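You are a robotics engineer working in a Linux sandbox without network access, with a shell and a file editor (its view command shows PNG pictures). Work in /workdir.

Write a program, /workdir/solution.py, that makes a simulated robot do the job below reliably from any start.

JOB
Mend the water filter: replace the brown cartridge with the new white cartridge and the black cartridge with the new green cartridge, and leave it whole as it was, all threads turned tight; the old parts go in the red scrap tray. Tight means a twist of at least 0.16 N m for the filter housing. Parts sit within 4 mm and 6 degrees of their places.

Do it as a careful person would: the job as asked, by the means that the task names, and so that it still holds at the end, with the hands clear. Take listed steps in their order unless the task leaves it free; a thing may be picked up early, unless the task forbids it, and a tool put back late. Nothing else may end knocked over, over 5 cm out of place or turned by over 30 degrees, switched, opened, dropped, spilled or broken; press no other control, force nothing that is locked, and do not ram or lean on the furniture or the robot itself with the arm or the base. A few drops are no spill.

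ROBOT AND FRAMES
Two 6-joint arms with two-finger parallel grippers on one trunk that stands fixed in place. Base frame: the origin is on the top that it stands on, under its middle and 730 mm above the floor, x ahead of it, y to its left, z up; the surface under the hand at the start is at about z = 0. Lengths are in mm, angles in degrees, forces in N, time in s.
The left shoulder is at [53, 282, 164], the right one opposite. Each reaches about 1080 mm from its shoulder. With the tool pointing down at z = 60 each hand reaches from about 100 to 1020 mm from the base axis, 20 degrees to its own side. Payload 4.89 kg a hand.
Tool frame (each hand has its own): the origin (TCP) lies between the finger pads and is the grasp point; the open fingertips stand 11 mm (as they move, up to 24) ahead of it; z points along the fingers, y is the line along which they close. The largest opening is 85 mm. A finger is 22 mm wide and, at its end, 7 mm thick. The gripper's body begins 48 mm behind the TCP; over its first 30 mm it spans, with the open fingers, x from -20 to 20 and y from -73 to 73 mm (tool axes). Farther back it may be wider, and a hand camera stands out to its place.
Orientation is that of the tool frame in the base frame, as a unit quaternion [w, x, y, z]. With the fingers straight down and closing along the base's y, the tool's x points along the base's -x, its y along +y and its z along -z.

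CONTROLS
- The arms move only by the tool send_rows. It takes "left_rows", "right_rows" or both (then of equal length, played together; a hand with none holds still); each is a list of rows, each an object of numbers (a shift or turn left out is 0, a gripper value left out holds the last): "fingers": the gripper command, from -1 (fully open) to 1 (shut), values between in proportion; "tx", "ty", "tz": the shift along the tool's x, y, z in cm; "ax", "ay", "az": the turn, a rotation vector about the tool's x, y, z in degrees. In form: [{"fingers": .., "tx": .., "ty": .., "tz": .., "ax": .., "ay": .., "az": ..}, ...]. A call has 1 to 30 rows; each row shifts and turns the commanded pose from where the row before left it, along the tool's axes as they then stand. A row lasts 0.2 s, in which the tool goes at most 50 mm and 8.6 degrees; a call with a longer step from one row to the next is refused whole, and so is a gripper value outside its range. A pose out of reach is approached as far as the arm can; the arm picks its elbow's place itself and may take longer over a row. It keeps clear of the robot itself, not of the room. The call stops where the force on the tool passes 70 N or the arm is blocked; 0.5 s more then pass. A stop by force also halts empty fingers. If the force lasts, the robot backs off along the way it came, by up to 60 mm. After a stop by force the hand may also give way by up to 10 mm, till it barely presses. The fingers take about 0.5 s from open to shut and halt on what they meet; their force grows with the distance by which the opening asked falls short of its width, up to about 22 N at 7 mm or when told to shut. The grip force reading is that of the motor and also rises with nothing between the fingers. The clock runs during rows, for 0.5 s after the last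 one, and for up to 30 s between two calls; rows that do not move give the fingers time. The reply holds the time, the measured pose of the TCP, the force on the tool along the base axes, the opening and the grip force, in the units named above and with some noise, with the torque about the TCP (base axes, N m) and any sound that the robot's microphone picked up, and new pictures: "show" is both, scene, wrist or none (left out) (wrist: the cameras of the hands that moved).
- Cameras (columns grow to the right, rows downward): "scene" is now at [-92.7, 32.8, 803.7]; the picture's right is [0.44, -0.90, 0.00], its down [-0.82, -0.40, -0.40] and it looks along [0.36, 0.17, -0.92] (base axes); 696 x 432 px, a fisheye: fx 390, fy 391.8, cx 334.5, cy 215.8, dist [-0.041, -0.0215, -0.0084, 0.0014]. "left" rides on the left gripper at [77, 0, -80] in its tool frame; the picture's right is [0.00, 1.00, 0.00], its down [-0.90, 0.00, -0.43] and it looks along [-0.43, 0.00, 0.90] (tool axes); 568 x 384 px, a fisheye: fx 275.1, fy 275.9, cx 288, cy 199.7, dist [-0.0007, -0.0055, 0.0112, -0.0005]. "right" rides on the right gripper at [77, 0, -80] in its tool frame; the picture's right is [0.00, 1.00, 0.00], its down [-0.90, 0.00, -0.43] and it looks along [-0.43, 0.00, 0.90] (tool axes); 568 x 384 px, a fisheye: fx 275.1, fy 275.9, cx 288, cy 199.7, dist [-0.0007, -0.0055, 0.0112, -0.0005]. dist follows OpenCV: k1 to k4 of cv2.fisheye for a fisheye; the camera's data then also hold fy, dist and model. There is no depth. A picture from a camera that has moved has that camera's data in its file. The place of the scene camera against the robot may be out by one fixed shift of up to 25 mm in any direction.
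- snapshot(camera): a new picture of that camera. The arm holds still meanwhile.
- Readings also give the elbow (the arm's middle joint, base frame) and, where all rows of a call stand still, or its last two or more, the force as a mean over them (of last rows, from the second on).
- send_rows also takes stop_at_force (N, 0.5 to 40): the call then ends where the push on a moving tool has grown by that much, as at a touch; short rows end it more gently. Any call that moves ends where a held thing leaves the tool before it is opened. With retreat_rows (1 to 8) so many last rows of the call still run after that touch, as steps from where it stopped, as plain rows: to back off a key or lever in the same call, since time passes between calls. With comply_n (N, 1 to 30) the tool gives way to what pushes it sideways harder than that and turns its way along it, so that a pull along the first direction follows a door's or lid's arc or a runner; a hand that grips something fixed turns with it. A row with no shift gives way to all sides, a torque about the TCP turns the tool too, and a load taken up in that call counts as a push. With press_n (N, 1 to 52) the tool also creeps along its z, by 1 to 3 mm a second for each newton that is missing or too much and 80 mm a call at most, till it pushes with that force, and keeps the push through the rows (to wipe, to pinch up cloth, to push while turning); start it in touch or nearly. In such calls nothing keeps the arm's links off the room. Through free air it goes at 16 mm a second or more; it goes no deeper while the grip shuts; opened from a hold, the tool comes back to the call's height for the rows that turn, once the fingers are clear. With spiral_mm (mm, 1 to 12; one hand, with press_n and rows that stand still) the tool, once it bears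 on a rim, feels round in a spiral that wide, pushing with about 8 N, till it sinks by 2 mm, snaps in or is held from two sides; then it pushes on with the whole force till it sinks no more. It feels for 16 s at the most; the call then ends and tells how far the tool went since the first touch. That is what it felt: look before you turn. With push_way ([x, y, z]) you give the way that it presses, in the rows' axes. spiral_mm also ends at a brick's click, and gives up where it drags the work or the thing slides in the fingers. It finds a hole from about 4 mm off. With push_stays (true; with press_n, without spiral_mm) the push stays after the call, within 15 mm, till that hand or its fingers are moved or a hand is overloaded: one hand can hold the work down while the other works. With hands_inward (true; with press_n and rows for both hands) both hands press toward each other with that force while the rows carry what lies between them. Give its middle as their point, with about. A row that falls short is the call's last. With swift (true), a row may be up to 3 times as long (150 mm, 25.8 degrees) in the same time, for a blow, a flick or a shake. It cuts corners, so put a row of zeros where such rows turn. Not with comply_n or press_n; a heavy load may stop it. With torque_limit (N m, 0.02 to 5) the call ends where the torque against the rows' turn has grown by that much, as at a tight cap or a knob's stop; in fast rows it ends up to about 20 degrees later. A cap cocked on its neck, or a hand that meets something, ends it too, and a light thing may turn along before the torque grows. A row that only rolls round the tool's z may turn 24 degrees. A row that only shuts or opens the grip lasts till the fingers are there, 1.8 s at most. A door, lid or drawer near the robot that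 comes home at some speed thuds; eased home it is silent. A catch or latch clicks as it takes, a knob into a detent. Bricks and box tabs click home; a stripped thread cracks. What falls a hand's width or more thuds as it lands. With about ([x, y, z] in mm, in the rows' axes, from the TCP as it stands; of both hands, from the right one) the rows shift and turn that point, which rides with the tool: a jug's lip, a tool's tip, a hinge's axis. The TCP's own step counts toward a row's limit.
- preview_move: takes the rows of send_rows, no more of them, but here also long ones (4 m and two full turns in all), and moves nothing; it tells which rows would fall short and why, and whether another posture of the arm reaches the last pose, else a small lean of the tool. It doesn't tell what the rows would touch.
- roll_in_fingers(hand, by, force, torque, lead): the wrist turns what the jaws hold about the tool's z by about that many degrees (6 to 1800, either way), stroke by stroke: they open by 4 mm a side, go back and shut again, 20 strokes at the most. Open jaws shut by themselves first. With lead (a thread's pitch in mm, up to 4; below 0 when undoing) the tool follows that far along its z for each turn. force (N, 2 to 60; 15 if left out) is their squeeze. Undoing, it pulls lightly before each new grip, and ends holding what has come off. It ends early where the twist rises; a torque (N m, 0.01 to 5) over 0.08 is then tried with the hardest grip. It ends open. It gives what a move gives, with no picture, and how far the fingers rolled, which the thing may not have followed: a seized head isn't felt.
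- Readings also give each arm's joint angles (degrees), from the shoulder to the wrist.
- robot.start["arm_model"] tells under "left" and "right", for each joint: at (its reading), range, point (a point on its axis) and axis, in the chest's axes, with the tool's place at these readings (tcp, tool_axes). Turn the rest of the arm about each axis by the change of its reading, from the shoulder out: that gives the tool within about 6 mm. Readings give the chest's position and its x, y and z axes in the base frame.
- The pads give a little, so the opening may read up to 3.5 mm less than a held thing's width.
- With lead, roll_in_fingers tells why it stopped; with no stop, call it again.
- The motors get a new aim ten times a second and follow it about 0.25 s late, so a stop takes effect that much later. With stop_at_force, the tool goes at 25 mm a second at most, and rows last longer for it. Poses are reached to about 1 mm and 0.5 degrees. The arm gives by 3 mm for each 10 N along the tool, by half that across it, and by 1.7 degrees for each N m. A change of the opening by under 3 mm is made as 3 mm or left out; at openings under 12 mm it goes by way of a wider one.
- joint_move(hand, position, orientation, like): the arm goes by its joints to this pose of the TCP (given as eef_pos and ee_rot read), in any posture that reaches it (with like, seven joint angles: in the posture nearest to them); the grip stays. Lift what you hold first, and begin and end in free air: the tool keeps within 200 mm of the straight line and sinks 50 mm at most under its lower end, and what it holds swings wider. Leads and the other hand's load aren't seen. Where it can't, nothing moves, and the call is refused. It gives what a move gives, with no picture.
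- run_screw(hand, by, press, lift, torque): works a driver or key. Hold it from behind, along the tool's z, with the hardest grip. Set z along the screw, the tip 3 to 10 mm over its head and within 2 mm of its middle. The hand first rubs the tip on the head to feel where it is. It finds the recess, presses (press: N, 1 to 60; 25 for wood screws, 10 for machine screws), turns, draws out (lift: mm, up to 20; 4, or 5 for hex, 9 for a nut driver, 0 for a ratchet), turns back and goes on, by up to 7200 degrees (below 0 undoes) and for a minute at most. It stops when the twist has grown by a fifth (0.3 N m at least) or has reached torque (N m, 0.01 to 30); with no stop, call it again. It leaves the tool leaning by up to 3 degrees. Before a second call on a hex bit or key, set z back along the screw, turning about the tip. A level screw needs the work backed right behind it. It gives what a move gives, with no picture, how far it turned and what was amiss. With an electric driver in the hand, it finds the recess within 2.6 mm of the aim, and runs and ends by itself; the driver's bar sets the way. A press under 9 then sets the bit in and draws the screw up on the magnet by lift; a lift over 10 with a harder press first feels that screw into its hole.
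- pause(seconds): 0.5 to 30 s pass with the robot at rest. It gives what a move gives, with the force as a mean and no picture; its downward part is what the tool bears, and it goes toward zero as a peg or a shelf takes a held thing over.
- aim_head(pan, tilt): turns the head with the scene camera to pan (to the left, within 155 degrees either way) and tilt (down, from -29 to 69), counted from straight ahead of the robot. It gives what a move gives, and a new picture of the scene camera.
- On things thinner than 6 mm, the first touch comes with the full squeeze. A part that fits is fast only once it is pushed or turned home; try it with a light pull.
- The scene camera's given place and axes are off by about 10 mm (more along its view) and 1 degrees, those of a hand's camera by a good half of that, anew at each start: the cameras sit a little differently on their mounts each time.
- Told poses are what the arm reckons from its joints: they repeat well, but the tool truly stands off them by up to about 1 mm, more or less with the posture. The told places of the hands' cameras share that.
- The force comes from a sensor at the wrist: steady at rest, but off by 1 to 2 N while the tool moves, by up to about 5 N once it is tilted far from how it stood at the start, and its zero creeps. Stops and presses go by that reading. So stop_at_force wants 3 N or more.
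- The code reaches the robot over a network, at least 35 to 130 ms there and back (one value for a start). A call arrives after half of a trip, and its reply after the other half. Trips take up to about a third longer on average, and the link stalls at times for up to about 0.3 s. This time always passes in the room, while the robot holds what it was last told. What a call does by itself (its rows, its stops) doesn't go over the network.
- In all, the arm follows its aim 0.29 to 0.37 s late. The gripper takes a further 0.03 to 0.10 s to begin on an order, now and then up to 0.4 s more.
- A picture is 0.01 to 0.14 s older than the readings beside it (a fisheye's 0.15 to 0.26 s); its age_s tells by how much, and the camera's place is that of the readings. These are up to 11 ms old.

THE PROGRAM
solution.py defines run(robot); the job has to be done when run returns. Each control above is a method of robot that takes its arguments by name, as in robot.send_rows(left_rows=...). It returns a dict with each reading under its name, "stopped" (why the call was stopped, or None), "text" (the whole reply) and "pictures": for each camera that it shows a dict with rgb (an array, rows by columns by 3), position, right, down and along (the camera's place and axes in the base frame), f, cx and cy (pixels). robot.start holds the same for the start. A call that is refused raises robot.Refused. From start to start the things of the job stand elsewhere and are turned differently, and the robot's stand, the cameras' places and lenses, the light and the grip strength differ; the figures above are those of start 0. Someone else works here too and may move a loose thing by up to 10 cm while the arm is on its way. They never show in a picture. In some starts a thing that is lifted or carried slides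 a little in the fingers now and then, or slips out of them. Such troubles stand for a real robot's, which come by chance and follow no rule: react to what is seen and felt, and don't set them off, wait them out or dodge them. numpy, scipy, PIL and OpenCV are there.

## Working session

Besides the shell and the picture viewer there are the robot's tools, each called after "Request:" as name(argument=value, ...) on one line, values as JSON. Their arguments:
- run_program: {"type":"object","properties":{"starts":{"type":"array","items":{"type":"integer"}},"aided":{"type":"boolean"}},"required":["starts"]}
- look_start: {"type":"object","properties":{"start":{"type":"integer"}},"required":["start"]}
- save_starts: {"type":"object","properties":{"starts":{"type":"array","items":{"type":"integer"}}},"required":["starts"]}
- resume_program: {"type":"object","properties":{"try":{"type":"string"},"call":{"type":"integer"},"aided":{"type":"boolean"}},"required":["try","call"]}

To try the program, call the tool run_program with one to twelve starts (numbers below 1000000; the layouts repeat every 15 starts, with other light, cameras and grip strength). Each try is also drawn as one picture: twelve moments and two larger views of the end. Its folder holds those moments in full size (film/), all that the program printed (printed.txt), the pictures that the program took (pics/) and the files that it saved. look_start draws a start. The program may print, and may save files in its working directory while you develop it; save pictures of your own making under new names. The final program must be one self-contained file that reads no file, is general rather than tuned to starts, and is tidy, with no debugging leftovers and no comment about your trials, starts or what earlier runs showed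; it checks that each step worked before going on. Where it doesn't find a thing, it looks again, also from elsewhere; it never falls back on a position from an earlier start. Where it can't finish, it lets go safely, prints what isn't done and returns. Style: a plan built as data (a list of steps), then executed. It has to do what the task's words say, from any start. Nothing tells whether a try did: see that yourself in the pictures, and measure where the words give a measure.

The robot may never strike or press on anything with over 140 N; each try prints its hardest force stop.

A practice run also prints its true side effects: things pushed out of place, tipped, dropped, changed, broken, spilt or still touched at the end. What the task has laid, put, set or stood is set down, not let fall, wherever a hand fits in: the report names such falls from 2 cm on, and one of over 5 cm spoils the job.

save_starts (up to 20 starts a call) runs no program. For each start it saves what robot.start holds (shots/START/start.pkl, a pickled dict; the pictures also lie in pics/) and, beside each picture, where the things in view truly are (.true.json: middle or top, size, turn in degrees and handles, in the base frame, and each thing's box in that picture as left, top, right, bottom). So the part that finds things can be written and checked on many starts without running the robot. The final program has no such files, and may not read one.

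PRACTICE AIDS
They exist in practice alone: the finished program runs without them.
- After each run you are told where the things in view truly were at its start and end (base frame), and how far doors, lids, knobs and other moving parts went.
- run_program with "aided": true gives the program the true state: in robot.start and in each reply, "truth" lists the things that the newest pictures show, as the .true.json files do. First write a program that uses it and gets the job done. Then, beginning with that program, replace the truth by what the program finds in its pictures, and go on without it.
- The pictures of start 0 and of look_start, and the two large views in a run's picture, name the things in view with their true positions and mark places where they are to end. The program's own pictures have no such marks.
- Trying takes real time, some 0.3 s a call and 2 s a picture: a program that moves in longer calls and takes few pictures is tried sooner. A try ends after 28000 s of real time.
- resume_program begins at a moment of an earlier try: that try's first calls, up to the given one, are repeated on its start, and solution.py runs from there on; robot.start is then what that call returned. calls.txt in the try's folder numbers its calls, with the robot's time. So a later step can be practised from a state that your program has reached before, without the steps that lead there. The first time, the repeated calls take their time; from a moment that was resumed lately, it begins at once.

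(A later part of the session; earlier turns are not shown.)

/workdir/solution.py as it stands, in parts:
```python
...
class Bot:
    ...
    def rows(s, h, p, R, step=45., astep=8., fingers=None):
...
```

View /workdir/pics/m.png

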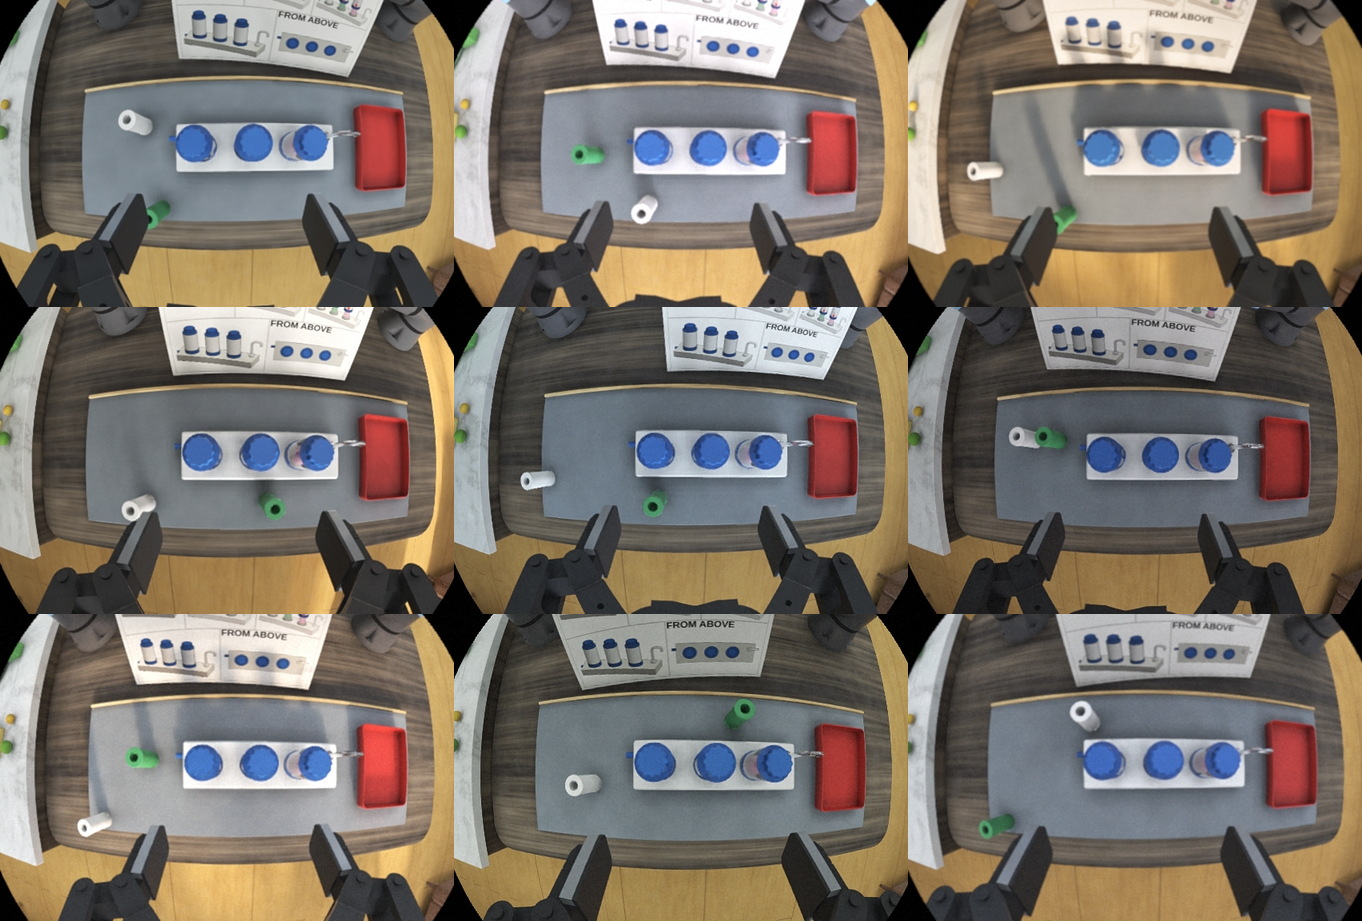

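```bash
cd /workdir; cat > dev/load.py <<'EOF'
import json, glob, numpy as np, cv2
def load_pic(path):
    d = json.load(open(path.replace('.png', '.json')))
    d['rgb'] = cv2.imread(path)[..., ::-1].copy()
    return d
def run_pics(run, cam='right'):
    return [load_pic(f) for f in sorted(glob.glob(f'/workdir/runs/{run}/pics/*_{cam}.png'))]
EOF
cat > dev/measure.py <<'EOF'
import sys, json, numpy as np, cv2
sys.path.insert(0, '/workdir/dev')
from load import *
from scipy.optimize import least_squares
from scipy.spatial.transform import Rotation as Rot
np.set_printoptions(suppress=True, precision=2, linewidth=200)
def campose(p, m):
    R = np.array([p['right'], p['down'], p['along']]).T
    u, _, vt = np.linalg.svd(R); R = u @ vt
    return np.array(p['position']) + R @ m[:3], R @ Rot.from_rotvec(np.radians(m[3:6])).as_matrix()
def proj(p, m, X):
    C, R = campose(p, m); q = (X - C) @ R
    r = np.hypot(q[:, 0], q[:, 1]) + 1e-9; t = np.arctan2(r, q[:, 2]); k = p['dist']
    td = t * (1 + k[0]*t**2 + k[1]*t**4 + k[2]*t**6 + k[3]*t**8)
    s = 1 + (m[6] if len(m) > 6 else 0) / 100
    return np.stack([p['cx'] + s*p['f']*td*q[:, 0]/r, p['cy'] + s*p['fy']*td*q[:, 1]/r], 1)
def hit(C, X, c, r, z0, z1):
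    d = X - C; a = C[:2] - c
    t = -(d[:, :2] @ a) / (np.sum(d[:, :2]**2, 1) + 1e-9)
    t0 = (z0 - C[2]) / d[:, 2]; t1 = (z1 - C[2]) / d[:, 2]
    t = np.clip(t, np.minimum(t0, t1), np.maximum(t0, t1))
    return np.linalg.norm(a + t[:, None]*d[:, :2], axis=1) < r
# dims: ring r,z0,z1 ; disc r,z0,z1 ; knob r,z1 ; cart r, z0, z1
D0 = np.array([29, 48, 64, 29, 151, 155, 21, 174, 18.5, 12, 107.])
def secs(kind, D):
    return [(D[0], D[1], D[2]), (D[3], D[4], D[5]), (D[6], D[5], D[7])] if kind == 'h' else [(D[8], D[9], D[10])]
def solve(run, use, dims=False, D0=D0, draw=None, fscale=False):
    pics = run_pics(run)[1:]; pics = [pics[i] for i in use]
    L = json.load(open(f'/workdir/runs/{run}/log.json'))
    T = L[0]['truth']
    th = [('h', np.array(t['centre'][:2])) for t in T if t['name'] == 'filter housing']
    th += [('g', np.array(t['centre'][:2])) for e in L[:4] for t in e['truth'] if t['name'] == 'green cartridge'][:1]
    P0 = np.array([c for _, c in th]); x = np.r_[np.zeros(7), P0.ravel(), D0, 0]
    n = len(th)
    for rng in (14, 8, 4, 3, 3):
        m = x[:7]; P = x[7:7+2*n].reshape(-1, 2); D = x[7+2*n:-1]; obs = []
        for vi, p in enumerate(pics):
            C, _ = campose(p, m); f = p['rgb'].astype(np.float32)
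            feat = {'h': f @ np.float32([-.5, -.5, 1]), 'g': f @ np.float32([-.5, 1, -.5])}
            for ti, (kind, _) in enumerate(th):
                for si, (r, z0, z1) in enumerate(secs(kind, D)):
                    v = C[:2] - P[ti]; dist = np.linalg.norm(v); ph = np.arctan2(v[1], v[0])
                    a = np.arange(0, 2*np.pi, 2*np.pi/61); front = dist*np.cos(a - ph) > r
                    A = list(a[~front]); F = [1.]*len(A); S = [1]*len(A)
                    A += list(a[front]); F += [0.]*front.sum(); S += [-1]*front.sum()
                    if dist > r*1.3:
                        for s in (-1, 1):
                            for fr in np.linspace(0.1, 0.9, int((z1-z0)/4)): A.append(ph + s*np.arccos(r/dist)); F.append(fr); S.append(0)
                    A, F, S = map(np.array, (A, F, S))
                    rad = np.stack([np.cos(A), np.sin(A), 0*A], 1)
                    X = np.r_[P[ti], 0] + r*rad; X[:, 2] = z0 + F*(z1-z0)
                    ok = np.ones(len(A), bool)
                    for tj, (k2, _) in enumerate(th):
                        for sj, (r2, a2, b2) in enumerate(secs(k2, D)):
                            if (tj, sj) != (ti, si): ok &= ~hit(C, X, P[tj], r2+2, a2-1, b2+1)
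                    u = proj(p, m, X); tan = np.where(S[:, None] == 0, [0, 0, 1.], np.cross([0, 0, 1.], rad))
                    tt = proj(p, m, X+.1*tan) - u; nn = np.stack([tt[:, 1], -tt[:, 0]], 1); nn /= np.linalg.norm(nn, axis=1)[:, None]
                    out = proj(p, m, X + .1*(rad + S[:, None]*[0, 0, 1.])) - u; nn *= np.sign(np.sum(nn*out, 1))[:, None]
                    ok &= (u[:, 0] > 5) & (u[:, 0] < 563) & (u[:, 1] > 5) & (u[:, 1] < 379)
                    s = np.arange(-rng-1, rng+1.01, .5); g = (u[:, None] + s[None, :, None]*nn[:, None]).astype(np.float32)
                    pr = cv2.remap(cv2.GaussianBlur(feat[kind], (0, 0), 0.7), g[..., 0], g[..., 1], cv2.INTER_CUBIC)
                    gr = pr[:, :-2] - pr[:, 2:]; k = np.argmax(gr[:, 1:-1], 1) + 1; i = np.arange(len(k))
                    g0, g1, g2 = gr[i, k-1], gr[i, k], gr[i, k+1]
                    ok &= (g1 > 10) & (g1 >= g0) & (g1 >= g2)
                    e = u + (s[k+1] + .25*(g0-g2)/np.minimum(g0-2*g1+g2, -1e-6))[:, None]*nn
                    if ok.sum(): obs.append((vi, ti, si, rad[ok], F[ok], e[ok], nn[ok]))
        free = np.ones(len(x), bool); free[6] = fscale
        if not dims or rng > 4: free[7+2*n:] = False
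        free[-1] = rng <= 4
        def res(y, split=False):
            z = x.copy(); z[free] = y; m = z[:7]; P = z[7:7+2*n].reshape(-1, 2); D = z[7+2*n:-1]; out = []
            for vi, p in enumerate(pics):
                Xs = []; Es = []; Ns = []
                for v, ti, si, rad, F, e, nn in obs:
                    if v != vi: continue
                    r, z0, z1 = secs(th[ti][0], D)[si]; X = np.r_[P[ti], 0] + r*rad; X[:, 2] = z0 + F*(z1-z0); Xs.append(X); Es.append(e); Ns.append(nn)
                if Xs: out.append(np.sum((proj(p, m, np.concatenate(Xs)) - np.concatenate(Es))*np.concatenate(Ns), 1) + z[-1])
            if split: return out
            return np.r_[np.concatenate(out), m[:3]/10, m[3:6], (D-D0)*[.1, .1, .1, .1, .1, .1, .1, 10, .1, .1, .1]]
        x[free] = least_squares(res, x[free], loss='cauchy', f_scale=max(.5, rng/6), max_nfev=12).x
    print(run, 'mount', x[:7], 'dP', (x[7:7+2*n].reshape(-1, 2) - P0).ravel(), 'bias', round(x[-1], 2), 'med', np.array([np.median(abs(r)) for r in res(x[free], True)]))
    if dims: print('    dims', x[7+2*n:-1])
    return x, pics
if __name__ == '__main__':
    for s in (0, 5, 9, 13, 4):
        solve(f'008_start{s}', range(8), dims=True, fscale=True)
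EOF
time python3 dev/measure.py
```

```text
008_start0 mount [-0.26  3.98 -1.29 -0.2  -0.01 -0.12  0.21] dP [0.18 0.23 0.27 0.24 0.28 0.38 0.22 0.28] bias -0.31 med [0.23 0.18 0.24 0.18 0.24 0.27 0.25 0.23]
    dims [ 29.4   50.72  67.02  28.58 151.31 155.59  20.94 174.01  18.81  12.33 107.31]
008_start5 mount [  2.51  -1.12 -11.98   0.35  -0.26  -0.42   0.17] dP [ 0.02  0.08  0.02  0.    0.04  0.14 -0.1   0.1 ] bias -0.47 med [0.26 0.21 0.32 0.24 0.22 0.34 0.24 0.3 ]
    dims [ 29.48  50.74  66.98  28.53 150.17 155.09  20.4  173.99  18.91  12.52 107.21]
008_start9 mount [ -4.36  -1.21 -10.65  -0.64   0.32  -0.34   0.14] dP [0.35 0.28 0.24 0.15 0.07 0.26 0.56 0.41] bias -0.3 med [0.19 0.23 0.26 0.17 0.19 0.26 0.22 0.23]
    dims [ 29.47  50.34  64.5   28.56 150.65 155.08  20.45 173.99  18.76  11.5  107.37]
008_start13 mount [ 1.49 -3.1  -7.15  0.07 -0.25  0.21  0.17] dP [ 0.48 -0.52  0.5  -0.4   0.34 -0.1   0.6  -0.52] bias -0.4 med [0.21 0.27 0.23 0.17 0.18 0.28 0.2  0.2 ]
    dims [ 29.35  48.69  62.77  28.6  150.15 154.84  20.24 173.98  18.77  12.01 107.13]
008_start4 mount [2.83 6.23 3.08 0.44 0.17 0.06 0.39] dP [0.63 0.22 0.36 0.11 0.16 0.17 1.01 0.65] bias -0.52 med [0.23 0.3  0.32 0.19 0.2  0.23 0.32 0.21]
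    dims [ 29.28  50.45  67.99  28.6  151.55 155.91  21.13 174.01  18.92  12.06 107.7 ]
real	0m7.881s
user	0m13.256s
sys	0m0.213s
```

```bash
cd /workdir; cat > dev/ov.py <<'EOF'
import sys; sys.path.insert(0,'/workdir/dev')
from measure import *
from PIL import Image
m = np.array([-0.26,3.98,-1.29,-0.2,-0.01,-0.12,0.21])
def line(img,p,m,pts,col,S):
    pts=np.array(pts,float)
    for a,b in zip(pts[:-1],pts[1:]):
        X=a+(b-a)*np.linspace(0,1,30)[:,None]; u=proj(p,m,X)
        cv2.polylines(img,[((u+.5)*S*16-8).astype(np.int32)],False,col,1,cv2.LINE_AA,4)
def L(pts,c=(192,130),yaw=-2):
    R=Rot.from_euler('z',yaw,degrees=True).as_matrix(); return np.array(pts,float)@R.T+[c[0],c[1],0]
def draw(p,m,S=2):
    img=cv2.resize(p['rgb'],None,fx=S,fy=S,interpolation=cv2.INTER_CUBIC)
    line(img,p,m,L([[96,-210,0],[96,210,0],[0,210,265],[0,-210,265],[96,-210,0]]),(255,0,0),S)
    line(img,p,m,L([[96,-168,0],[-96,-168,0],[-96,168,0],[96,168,0]]),(255,255,0),S)
    for y in (-126,126): line(img,p,m,L([[90,y,0],[-80,y,0],[20,y,190]]),(0,255,0),S)
    line(img,p,m,[[427,-110,48],[523,-110,48],[523,210,48],[427,210,48],[427,-110,48]],(255,0,0),S)
    line(img,p,m,[[455,185,48],[455,185,138],[455,239,138]],(0,255,0),S)
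    line(img,p,m,[[375,295,47],[575,295,47],[575,445,47],[375,445,47],[375,295,47]],(0,255,0),S)
    line(img,p,m,[[315,-375,12],[635,-375,12],[635,485,12],[315,485,12],[315,-375,12]],(0,255,255),S)
    return img
P=run_pics('008_start0')[1:]
sc=run_pics('008_start0','scene')
a=draw(P[1],m)[:600]; b=draw(P[5],m)[:600,300:]; c=draw(sc[0],np.zeros(7))[100:700,400:1100]; d=draw(sc[1],np.zeros(7))[300:864,250:950]
W=np.zeros((1200,1136+700,3),np.uint8); W[:600,:1136]=a; W[600:,:836]=b; W[:600,1136:]=c; W[600:600+564,1136:]=d
Image.fromarray(W).resize((1469,960),Image.LANCZOS).save('/workdir/pics/m.png')
EOF
python3 dev/ov.py
```

```text
(no output)
```

View /workdir/pics/m.png

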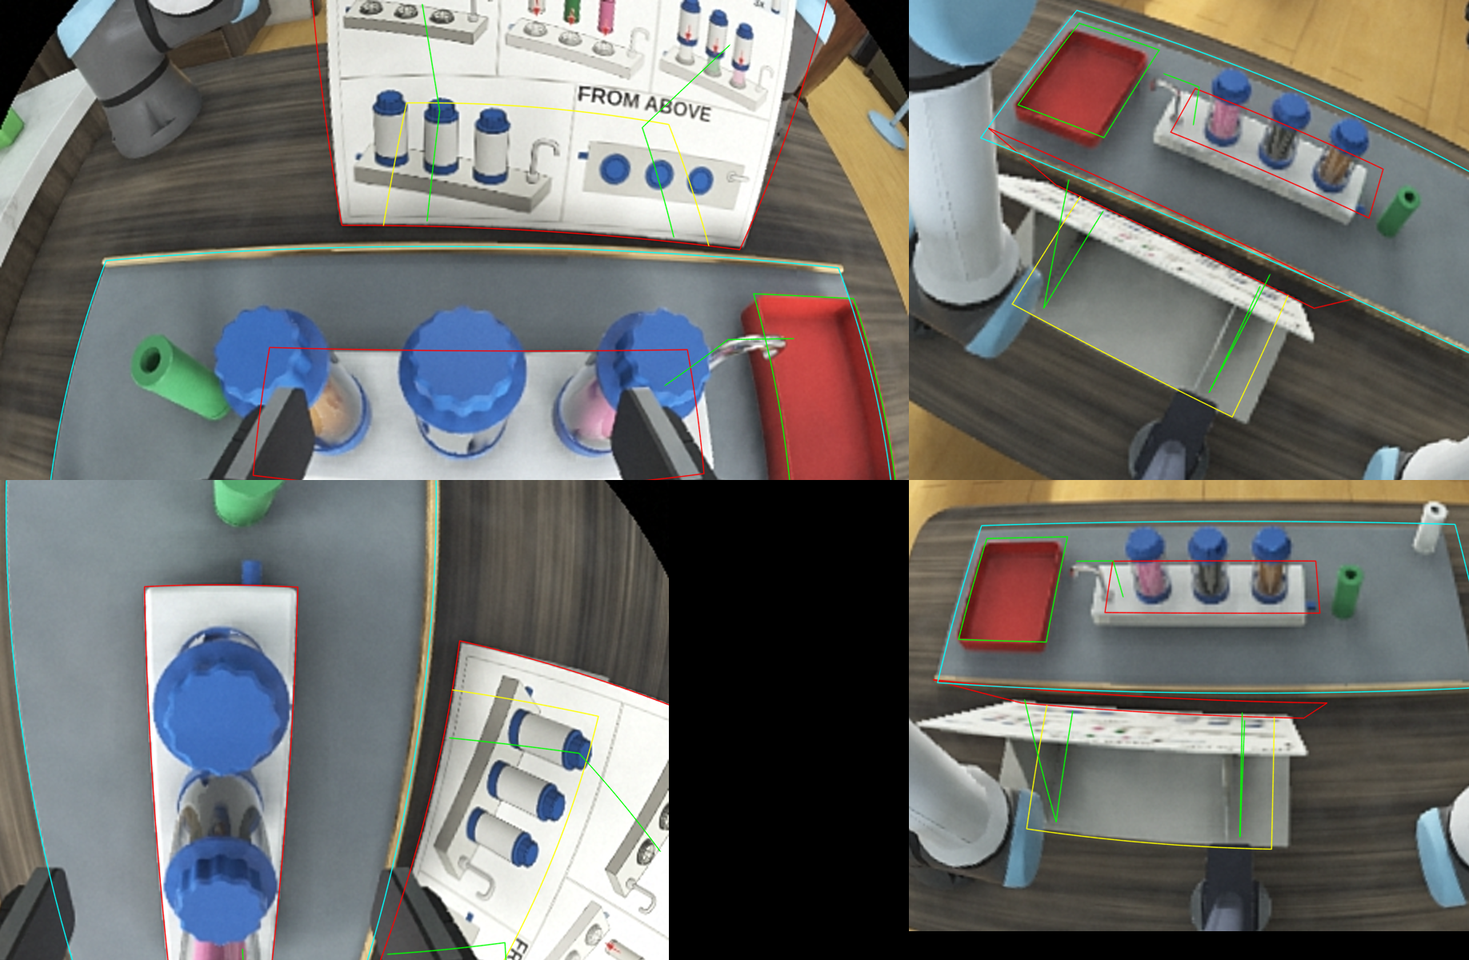

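```bash
cd /workdir; cat > dev/ov2.py <<'EOF'
import sys; sys.path.insert(0,'/workdir/dev')
from measure import *
from PIL import Image
from ov import line, L
m = np.array([-0.26,3.98,-1.29,-0.2,-0.01,-0.12,0.21])
def onplane(p,m,uv,z):
    return least_squares(lambda x: proj(p,m,np.array([[x[0],x[1],z]]))[0]-uv,[250,100]).x
p=load_pic('/workdir/runs/002_start0/pics/010_right.png')
print(onplane(p,m,[210,123.6],265),onplane(p,m,[483.7,138.4],265))
# scene camera of start 12 / 14: calibrate from the housings, then overlay
out=[]
for s,c,yaw in ((14,(181,-41),5),(0,(192,130),-2)):
    sc=run_pics(f'008_start{s}','scene')[0]
    out.append(sc)
    Image.fromarray(sc['rgb']).save(f'/workdir/pics/sc{s}.png')
a=Image.open('/workdir/shots/4/pics/000_scene.png').crop((120,190,420,345)).resize((1200,620),Image.LANCZOS)
b=Image.open('/workdir/shots/11/pics/000_scene.png').crop((220,230,520,385)).resize((1200,620),Image.LANCZOS)
W=Image.new('RGB',(1200,1240));W.paste(a,(0,0));W.paste(b,(0,620));W.resize((900,930),Image.LANCZOS).save('/workdir/pics/m.png')
EOF
python3 dev/ov2.py
```

```text
[154.91 -81.2 ] [160.91 342.8 ]
```

View /workdir/pics/m.png

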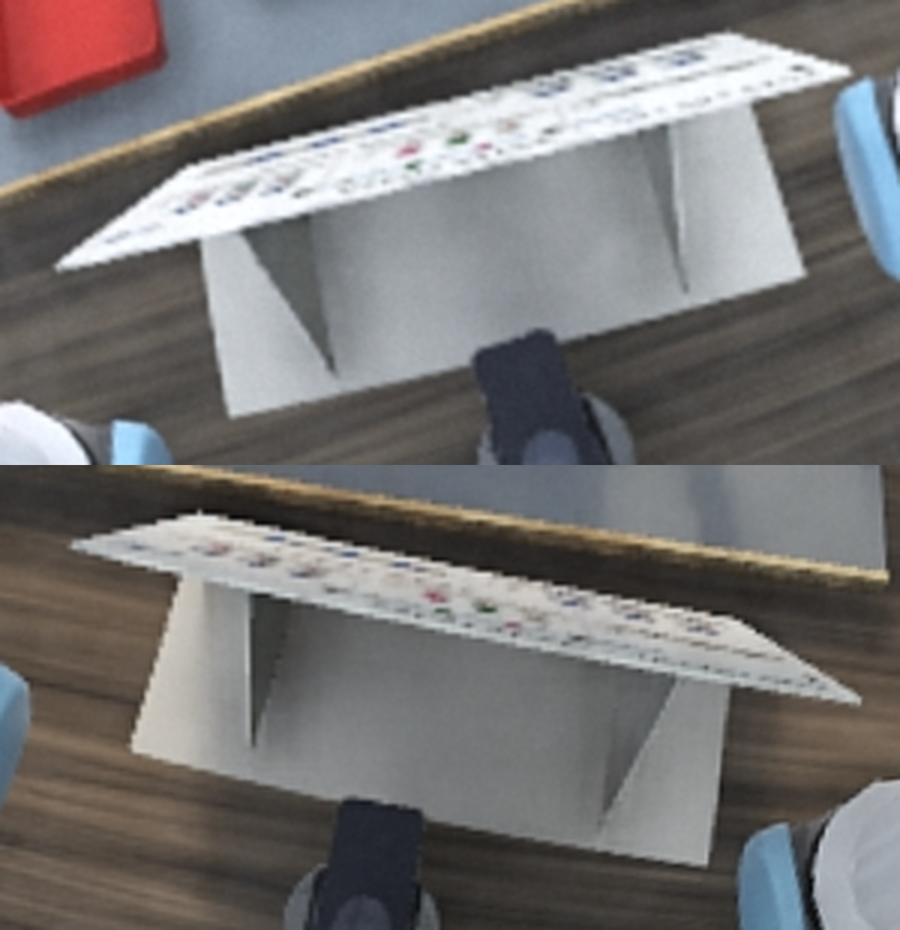

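```bash
cd /workdir
mkdir -p src; cat > src/a_model.py <<'EOF'
"""Replace two cartridges of a three-stage water filter.

The right hand does the work and finds everything with its own camera, which it first
calibrates on the filter. Lengths are in mm, angles in degrees, forces in N.
A pose of the hand is (x, y, z, yaw, pitch); at yaw = pitch = 0 the fingers point down and
close along y, and a positive pitch brings the camera above the fingers.
"""
import itertools

import cv2
import numpy as np
from numpy.linalg import inv, norm
from scipy.spatial.transform import Rotation

# ---------------------------------------------------------------------------------------------
# Geometry
# ---------------------------------------------------------------------------------------------

UP = np.array([0.0, 0.0, 1.0])


def unit(vectors):
    return vectors / (norm(vectors, axis=-1, keepdims=True) + 1e-9)


def rigid(shift=(0, 0, 0), turn=(0, 0, 0)):
    """The frame with this origin and this rotation vector."""
    frame = np.eye(4)
    frame[:3, :3] = cv2.Rodrigues(np.radians(np.array(turn, float)))[0]
    frame[:3, 3] = shift
    return frame


def carried(frame, points):
    """Points of a frame, given in its parent's axes."""
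    return np.asarray(points, float) @ frame[:3, :3].T + frame[:3, 3]


def along(foot, axis):
    """A frame at the foot whose z is the axis."""
    swing = np.cross(UP, axis)
    return rigid(foot, unit(swing) * np.degrees(np.arctan2(norm(swing), axis[2])))


def tool_frame(poses):
    """The tool's frame at one pose or at each of an array of poses."""
    poses = np.asarray(poses, float)
    yaw, pitch = np.radians(poses[..., 3]), np.radians(poses[..., 4])
    cy, sy, cp, sp = np.cos(yaw), np.sin(yaw), np.cos(pitch), np.sin(pitch)
    frame = np.zeros(poses.shape[:-1] + (4, 4))
    frame[..., :3, 0] = np.stack([-cy * cp, -sy * cp, sp], -1)
    frame[..., :3, 1] = np.stack([-sy, cy, 0 * cy], -1)
    frame[..., :3, 2] = np.stack([-cy * sp, -sy * sp, -cp], -1)
    frame[..., :3, 3] = poses[..., :3]
    frame[..., 3, 3] = 1
    return frame


def raised(pose, by):
    return np.asarray(pose, float) + [0, 0, by, 0, 0]


class Shape:
    """A convex part of a body. Its methods work in its own frame, at its middle.

    The outline of a part with a tint is looked for in pictures. A part that is not solid is
    only a mark: it neither hides anything nor stands in the way.
    """

    def __init__(self, low, high, tint=None, solid=True, frame=np.eye(4)):
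        low, high = np.array(low, float), np.array(high, float)
        self.half = (high - low) / 2
        self.frame = frame @ rigid((low + high) / 2)
        self.tint, self.solid = tint, solid

    def distance(self, points):
        excess = self.excess(points)
        return norm(np.maximum(excess, 0), axis=-1) + np.minimum(excess.max(-1), 0)

    def hit(self, eye, rays):
        """How far each ray runs from the eye before it meets the part."""
        rays = np.where(abs(rays) < 1e-9, 1e-9, rays)
        ends = np.stack([(-self.half - eye) / rays, (self.half - eye) / rays])
        enter, leave = self.narrow(eye, rays, ends.min(0).max(-1), ends.max(0).min(-1))
        return np.where((enter < leave) & (leave > 0), enter, np.inf)

    def outline(self, eye, spacing):
        """Points on the silhouette, with its direction and its outward side at each."""
        corners = self.corners()
        sides = np.roll(corners, -1, 0) - corners
        normals = unit(np.cross(sides, UP))
        facing = np.sum((eye - corners) * normals, 1) > 0
        lift = UP * self.half[2]
        edges = []
        for sign in (1, -1):
            for i in np.flatnonzero(facing != (sign * eye[2] > self.half[2])):
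                edges.append((corners[i] + sign * lift, sides[i], normals[i] + sign * UP))
        if self.half[2] > 1:
            for i in np.flatnonzero(facing != np.roll(facing, 1)):
                edges.append((corners[i] - lift, 2 * lift, normals[i] + normals[i - 1]))
        found = []
        for start, run, outward in edges:
            count = max(1, int(norm(run) / spacing))
            found += [(start + run * (k + 0.5) / count, run, outward) for k in range(count)]
        points, runs, outwards = np.array(found).reshape(-1, 3, 3).transpose(1, 0, 2)
        return points, unit(runs), unit(outwards)


class Slab(Shape):
    """A box between two corners."""

    def excess(self, points):
        return abs(points) - self.half

    def narrow(self, eye, rays, enter, leave):
        return enter, leave

    def corners(self):
        return self.half * [[1, 1, 0], [-1, 1, 0], [-1, -1, 0], [1, -1, 0]]


class Drum(Shape):
    """A cylinder along z."""

    def __init__(self, radius, low, high, tint=None, solid=True, y=0):
        super().__init__((-radius, y - radius, low), (radius, y + radius, high), tint, solid)

    def excess(self, points):
        across = np.hypot(points[..., 0], points[..., 1])
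        return np.stack([across - self.half[0], abs(points[..., 2]) - self.half[2]], -1)

    def narrow(self, eye, rays, enter, leave):
        slope = np.sum(rays[:, :2] ** 2, 1)
        middle = -(rays[:, :2] @ eye[:2]) / slope
        chord = np.sqrt(np.maximum(middle ** 2 - (eye[:2] @ eye[:2] - self.half[0] ** 2) / slope, 0))
        return np.maximum(enter, middle - chord), np.minimum(leave, middle + chord)

    def corners(self):
        angles = np.linspace(0, 2 * np.pi, 50, endpoint=False)
        return self.half[0] * 1.001 * np.stack([np.cos(angles), np.sin(angles), 0 * angles], 1)


class Body:
    """A thing made of parts. Its frame lies at its foot and is None until it is found."""

    def __init__(self, name, parts, frame=None):
        self.name, self.parts, self.frame = name, parts, frame

    def at(self, *point):
        return carried(self.frame, point)

    def solids(self):
        return [(part, inv(self.frame @ part.frame)) for part in self.parts if part.solid]

    def distance(self, points):
        return np.min([part.distance(carried(back, points)) for part, back in self.solids()], 0)


class Piece(Body):
    """A round thing that the hand carries. Socket is the one that it sits on, if any."""

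    def __init__(self, name, parts, tint, radius, length):
        super().__init__(name, parts)
        self.tint, self.radius, self.length = tint, radius, length
        self.socket = None

    @property
    def axis(self):
        return self.frame[:3, 2]

    @property
    def middle(self):
        return self.at(0, 0, self.length / 2)

    @property
    def lean(self):
        return np.degrees(np.arccos(min(self.axis[2], 1)))

    def depth(self, axis):
        """How far the lowest point lies under the middle when the axis points this way."""
        rise = np.minimum(abs(axis[..., 2]), 1)
        return self.length / 2 * rise + self.radius * np.sqrt(1 - rise ** 2)

    def balls(self):
        """Middles and radii of balls that stand for the piece in tests for clearance."""
        radius, length = self.radius, self.length
        core = [(0, 0, z, radius) for z in np.linspace(radius, length - radius, 4)]
        rims = [(r * np.cos(a), r * np.sin(a), z, 4) for z in (4, length - 4)
                for r, count in ((radius - 3, 10), (radius / 2, 4))
                for a in np.linspace(0, 2 * np.pi, count, endpoint=False)]
        return np.array(core + rims)


# ---------------------------------------------------------------------------------------------
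# The shapes of the things
# ---------------------------------------------------------------------------------------------

BOARD_TOP = 12.0                  # thickness of the board that everything stands on
BOARD_HALF = (160, 430)
TRAY_HALF = (100, 75)
TRAY_FLOOR = 4.0
SOCKETS = (-90.0, 0.0, 90.0)      # along the filter's y
DECK = 36.0                       # top of the filter's base, over the board
SPIGOT = 21.0                     # height of a socket's spigot over the deck
THREAD = 8.0                      # how far a housing rises till it is free
LEAD = 4.0                        # and how far in one turn
KNOB_GRIP = 131.5                 # the TCP's height over a housing's foot when it holds the knob
KNOB_WIDTH = 43.0


def board():
    x, y = BOARD_HALF
    return Body("board", [Slab((-x, -y, BOARD_TOP - 1), (x, y, BOARD_TOP), "grey")])


def tray():
    x, y = TRAY_HALF
    walls = [Slab((s * (x - 2) - 2, -y, 0), (s * (x - 2) + 2, y, 35)) for s in (-1, 1)]
    walls += [Slab((-x, s * (y - 2) - 2, 0), (x, s * (y - 2) + 2, 35)) for s in (-1, 1)]
    return Body("scrap tray", [Slab((-x - 0.5, -y - 0.5, 0), (x + 0.5, y + 0.5, 35.5), "red", solid=False),
                               Slab((-x, -y, 0), (x, y, TRAY_FLOOR))] + walls)


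def leaflet():
    panel = Slab((-306, -210, -3), (0, 210, 0), "white", frame=rigid((96, 0, 0), (0, 60, 0)))
    props = [Slab((0, y - 2, 0), (40, y + 2, 215), frame=rigid((-82, 0, 0), (0, 11, 0)))
             for y in (-126, 126)]
    return Body("leaflet", [panel] + props)


def filter_base():
    parts = [Slab((-48, -145, 0), (48, 175, DECK), "white"),
             Slab((-30, 138, DECK), (6, 206, 128)),
             Slab((-22, -163, 10), (-8, -145, 26))]
    for y in SOCKETS:
        parts += [Drum(27, DECK, DECK + 1, "dark", solid=False, y=y),
                  Drum(24.5, DECK, DECK + 13, y=y), Drum(5.5, DECK, DECK + SPIGOT, y=y)]
    return Body("filter", parts)


def housing(name):
    parts = [Drum(29.2, 1, 16, "blue"), Drum(28, 16, 103), Drum(28.6, 103, 107.4, "blue"),
             Drum(20.8, 107.4, 126, "blue")]
    return Piece(name, parts, "blue", 29, 126)


def cartridge(colour):
    bores = [Drum(8, z, z + 0.2, "dark", solid=False) for z in (-0.3, 95.1)]
    return Piece(colour + " cartridge", [Drum(18.8, 0, 95, colour)] + bores, colour, 19, 95)


def fingertip(opening):
    """How far the fingertips stand ahead of the TCP."""
    return np.sqrt(57 ** 2 - (opening / 2 - 5) ** 2) - 32


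def gripper(opening, frame):
    """The gripper as its own camera sees it."""
    gap, tip = opening / 2, fingertip(opening)
    parts = [Slab((-22, -45, -80), (22, 45, -46))]
    for side in (rigid(), rigid(turn=(0, 0, 180))):
        parts += [Slab((-12, gap - 0.5, tip - 40), (12, gap + 9, tip + 1), frame=side),
                  Slab((-11, gap + 5, tip - 55), (11, gap + 17, tip - 14), frame=side),
                  Slab((-21, gap - 4, -80), (21, gap + 36, tip - 40), frame=side)]
    return Body("gripper", parts, frame)


# ---------------------------------------------------------------------------------------------
# The arm's reach and room
# ---------------------------------------------------------------------------------------------

SHOULDER = np.array([60.0, -420.0, 164.0])    # of the right arm, on its first axis
UPPER_ARM, FOREARM = 425.0, 392.0
WRIST_SIDE, WRIST_LINK, WRIST_TO_TCP = 134.0, 100.0, 242.0
ROLL_RANGE = 165.0


def swing_for(wrist):
    """The right arm's first joint angle, in radians, that brings the wrist here."""
    offset = wrist[..., :2] - SHOULDER[:2]
    side = np.arcsin(WRIST_SIDE / np.maximum(norm(offset, axis=-1), WRIST_SIDE))
    return np.arctan2(offset[..., 1], offset[..., 0]) - side


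def arm_balls(poses):
    """For each pose: whether the arm reaches it, and balls (x, y, z, radius) that cover its links."""
    frames = tool_frame(poses)
    pointing = frames[:, :3, 2]
    wrist = frames[:, :3, 3] - WRIST_TO_TCP * pointing
    swing = swing_for(wrist)
    ahead = np.stack([np.cos(swing), np.sin(swing), 0 * swing], 1)
    inward = np.cross(UP, ahead)
    link = np.cross(pointing, inward)
    knee = wrist - WRIST_LINK * unit(link)
    forward, rise = np.sum((knee - SHOULDER) * ahead, 1), knee[:, 2] - SHOULDER[2]
    span = np.hypot(forward, rise)
    bend = (UPPER_ARM ** 2 + span ** 2 - FOREARM ** 2) / (2 * UPPER_ARM * span)
    slope = np.arctan2(rise, forward) + np.arccos(np.clip(bend, -1, 1))
    upper = np.cos(slope)[:, None] * ahead + np.sin(slope)[:, None] * UP
    roll = np.degrees(np.arctan2(np.sum(link * frames[:, :3, 1], 1), -np.sum(link * frames[:, :3, 0], 1)))
    roll += 360 * np.round((np.degrees(swing) - poses[:, 3] - roll) / 360)
    reached = (span > 230) & (span < 795) & (norm(link, axis=1) > 0.5) & (abs(roll) < ROLL_RANGE)
    shoulder, elbow = SHOULDER + 138 * inward, SHOULDER + UPPER_ARM * upper
    chain = [(shoulder + k * inward, 61) for k in (-60, -20, 20)]
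    chain += [(shoulder + k * upper, 52) for k in range(50, 400, 25)]
    chain += [(elbow + k * inward, 58) for k in (10, 80, 150)]
    chain += [(elbow + k * (knee - WRIST_SIDE * inward - elbow), 45) for k in np.linspace(0.15, 1, 7)]
    chain += [(knee - k * inward, 45) for k in (0, 50, 100)]
    chain += [(knee + k * unit(link), 45) for k in (-25, 50, 125)]
    chain += [(wrist + k * pointing, 45) for k in (-20, 40, 75)]
    return reached, np.stack([np.c_[place, np.full(len(poses), size)] for place, size in chain], 1)


def hand_balls(opening):
    """Balls (x, y, z, radius) in the tool's frame that cover the gripper and its camera."""
    gap, tip = opening / 2, fingertip(opening)
    balls = [(0, 0, -70, 24), (0, 0, -105, 42), (0, 0, -135, 44), (77, 0, -88, 24), (48, 0, -100, 22)]
    for side in (-1, 1):
        balls += [(x, side * (gap + 3.5), tip - z, 4.5) for x in (-7.5, 0, 7.5) for z in (3.5, 13)]
        balls += [(0, side * (gap + 6), tip - 27, 12), (0, side * (gap + 16), tip - 47, 17),
                  (0, side * (gap / 2 + 30), -52, 22), (0, side * 48, -74, 23), (0, side * 24, -70, 23)]
    return np.array(balls, float)


def clearances(poses, hand, bodies):
    """The gap between the robot and each body (rows) at each pose; negative where out of reach."""
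    poses = np.atleast_2d(poses)
    reached, arm = arm_balls(poses)
    frames = tool_frame(poses)
    places = np.einsum("nij,kj->nki", frames[:, :3, :3], hand[:, :3]) + frames[:, None, :3, 3]
    places = np.concatenate([places, arm[..., :3]], 1)
    radii = np.r_[hand[:, 3], arm[0, :, 3]]
    gaps = [(body.distance(places) - radii).min(1) for body in bodies]
    gaps.append((places[..., 2] - radii).min(1))
    return np.where(reached, gaps, -100.0)


def crowding(gaps, least=2.0):
    """A cost for poses that leave little room, infinite where they leave less than the least."""
    cost = np.sum(np.maximum(25 - gaps, 0) ** 2, 0) / 10
    return np.where(gaps.min(0) < least, np.inf, cost)


def between(start, end, step, turn):
    """Poses from start to end, the start left out, at most step mm and turn degrees apart."""
    change = np.asarray(end, float) - start
    count = int(np.ceil(max(norm(change[:3]) / step, norm(change[3:]) / turn, 1)))
    return start + change * np.arange(1, count + 1)[:, None] / count


def route(start, end, hand, bodies, lowest):
    """The corners of the lowest clear way up, across and down; None if there is none."""
    wanted = np.clip(clearances([start, end], hand, bodies).min(1) - 1, 1, 12)
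    wanted = np.where(clearances([start, end], hand, bodies).min(1) < 1, 8, wanted)
    best, best_gap = None, 2.0
    for height in np.arange(lowest, max(lowest, 330) + 1, 15):
        first, last = raised(start, max(height - start[2], 0)), raised(end, max(height - end[2], 0))
        for bow in (0, -70, -140):
            middle = (first + last) / 2 + [bow, 0, 0, 0, 0]
            poses = np.vstack([first, between(first, middle, 10, 8), between(middle, last, 10, 8)])
            gaps = clearances(poses, hand, bodies).min(1)
            corners = [first, middle, last, end] if bow else [first, last, end]
            if np.all(gaps >= wanted):
                return corners
            if gaps.min() > best_gap:
                best, best_gap = corners, gaps.min()
    return best
EOF
cat > dev/layouts.py <<'EOF'
import json, pickle, numpy as np
LEAF={0:(192,130,88),1:(197,-82,90),2:(175,-24,93),3:(184,-44,90),4:(181,-2,85),5:(178,17,86),6:(175,-78,87),7:(198,-106,89),8:(195,-30,91),9:(174,107,92),10:(183,8,85),11:(186,-31,87),12:(189,-50,95),13:(176,11,88),14:(181,-41,95)}
def layout(s):
    s%=15; d={}
    for c in ('scene','left','right'):
        for t in json.load(open(f'/workdir/shots/{s}/pics/000_{c}.true.json'))['things']:
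            if 'centre' in t: d[t['name']]=t['centre']
    d['leaflet']=LEAF[s]; d['start']=pickle.load(open(f'/workdir/shots/{s}/start.pkl','rb'))
    return d
EOF
cat > dev/t_plan.py <<'EOF'
import sys; sys.path.insert(0,'/workdir/dev'); sys.path.insert(0,'/workdir/src')
from a_model import *
from layouts import *
np.set_printoptions(suppress=True, precision=0, linewidth=200)
for s in range(15):
    d=layout(s); L=leaflet(); L.frame=rigid((*d['leaflet'][:2],0),(0,0,d['leaflet'][2]-90))
    ym=d['black cartridge'][1]; hb=hand_balls(60)
    c=lambda p: clearances(np.array(p,float),hb,[L])[0]
    row=[c([*d['start']['right_eef_pos'],0,0])[0], c([520,ym,230,0,50])[0], c([470,-40,430,0,25])[0]]
    row2=[c([*d[k+' cartridge'][:2],95,0,0])[0] for k in ('white','green')]
    row3=[c([475,y,131,90,0])[0] for y in (ym-90,ym)]
    row4=[c([x,d['red scrap tray'][1]-35,z,90,0])[0] for x,z in ((415,100),(415,200),(475,100),(475,200))]
    row5=[c([475,d['red scrap tray'][1],z,-90,30])[0] for z in (100,200,270)]
    print(s,'start/E/over',np.array(row),'new',np.array(row2),'sock',np.array(row3),'tray',np.array(row4),np.array(row5))
EOF
python3 dev/t_plan.py
```

```text
0 start/E/over [163. 103. 156.] new [146. 172.] sock [178. 170.] tray [  61.   70.   28. -100.] [ 68.  93. 101.]
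1 start/E/over [ 52. -27.  39.] new [35. 41.] sock [64. 67.] tray [  42.   47.   10. -100.] [26. 42. 48.]
2 start/E/over [ 49. -34.  36.] new [ 6. 30.] sock [64. 63.] tray [  30.   36.    0. -100.] [16. 33. 38.]
3 start/E/over [ 34. -27.  29.] new [-13.  71.] sock [47. 55.] tray [55. 64. 34. 44.] [32. 47. 54.]
4 start/E/over [33.  3. 38.] new [39. 25.] sock [55. 61.] tray [42. 55. 20. 31.] [22. 42. 51.]
5 start/E/over [66.  2. 51.] new [40. 57.] sock [75. 72.] tray [  15.   20.  -12. -100.] [ 3. 22. 28.]
6 start/E/over [ 26. -38.   9.] new [-43. -32.] sock [22. 32.] tray [39. 48. 20. 28.] [16. 31. 37.]
7 start/E/over [ 20. -18.  37.] new [-1. 35.] sock [53. 62.] tray [65. 75. 45. 54.] [42. 57. 64.]
8 start/E/over [ 55. -11.  45.] new [13. 35.] sock [65. 73.] tray [68. 78. 47. 56.] [44. 61. 69.]
9 start/E/over [128.  91. 131.] new [117. 127.] sock [152. 151.] tray [79. 94. 53. 64.] [ 74.  99. 109.]
10 start/E/over [60. -5. 46.] new [55. 64.] sock [70. 67.] tray [  16.   21.  -11. -100.] [ 3. 20. 26.]
11 start/E/over [ 41. -37.  27.] new [-2. 37.] sock [53. 53.] tray [  26.   31.   -2. -100.] [11. 25. 29.]
12 start/E/over [ 62. -21.  49.] new [41. 93.] sock [76. 77.] tray [  43.   49.   11. -100.] [29. 47. 53.]
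13 start/E/over [63. -7. 48.] new [46. 36.] sock [72. 69.] tray [  19.   24.   -9. -100.] [ 5. 23. 29.]
14 start/E/over [ 29. -14.  43.] new [73. -9.] sock [61. 70.] tray [67. 78. 45. 55.] [43. 61. 68.]
```

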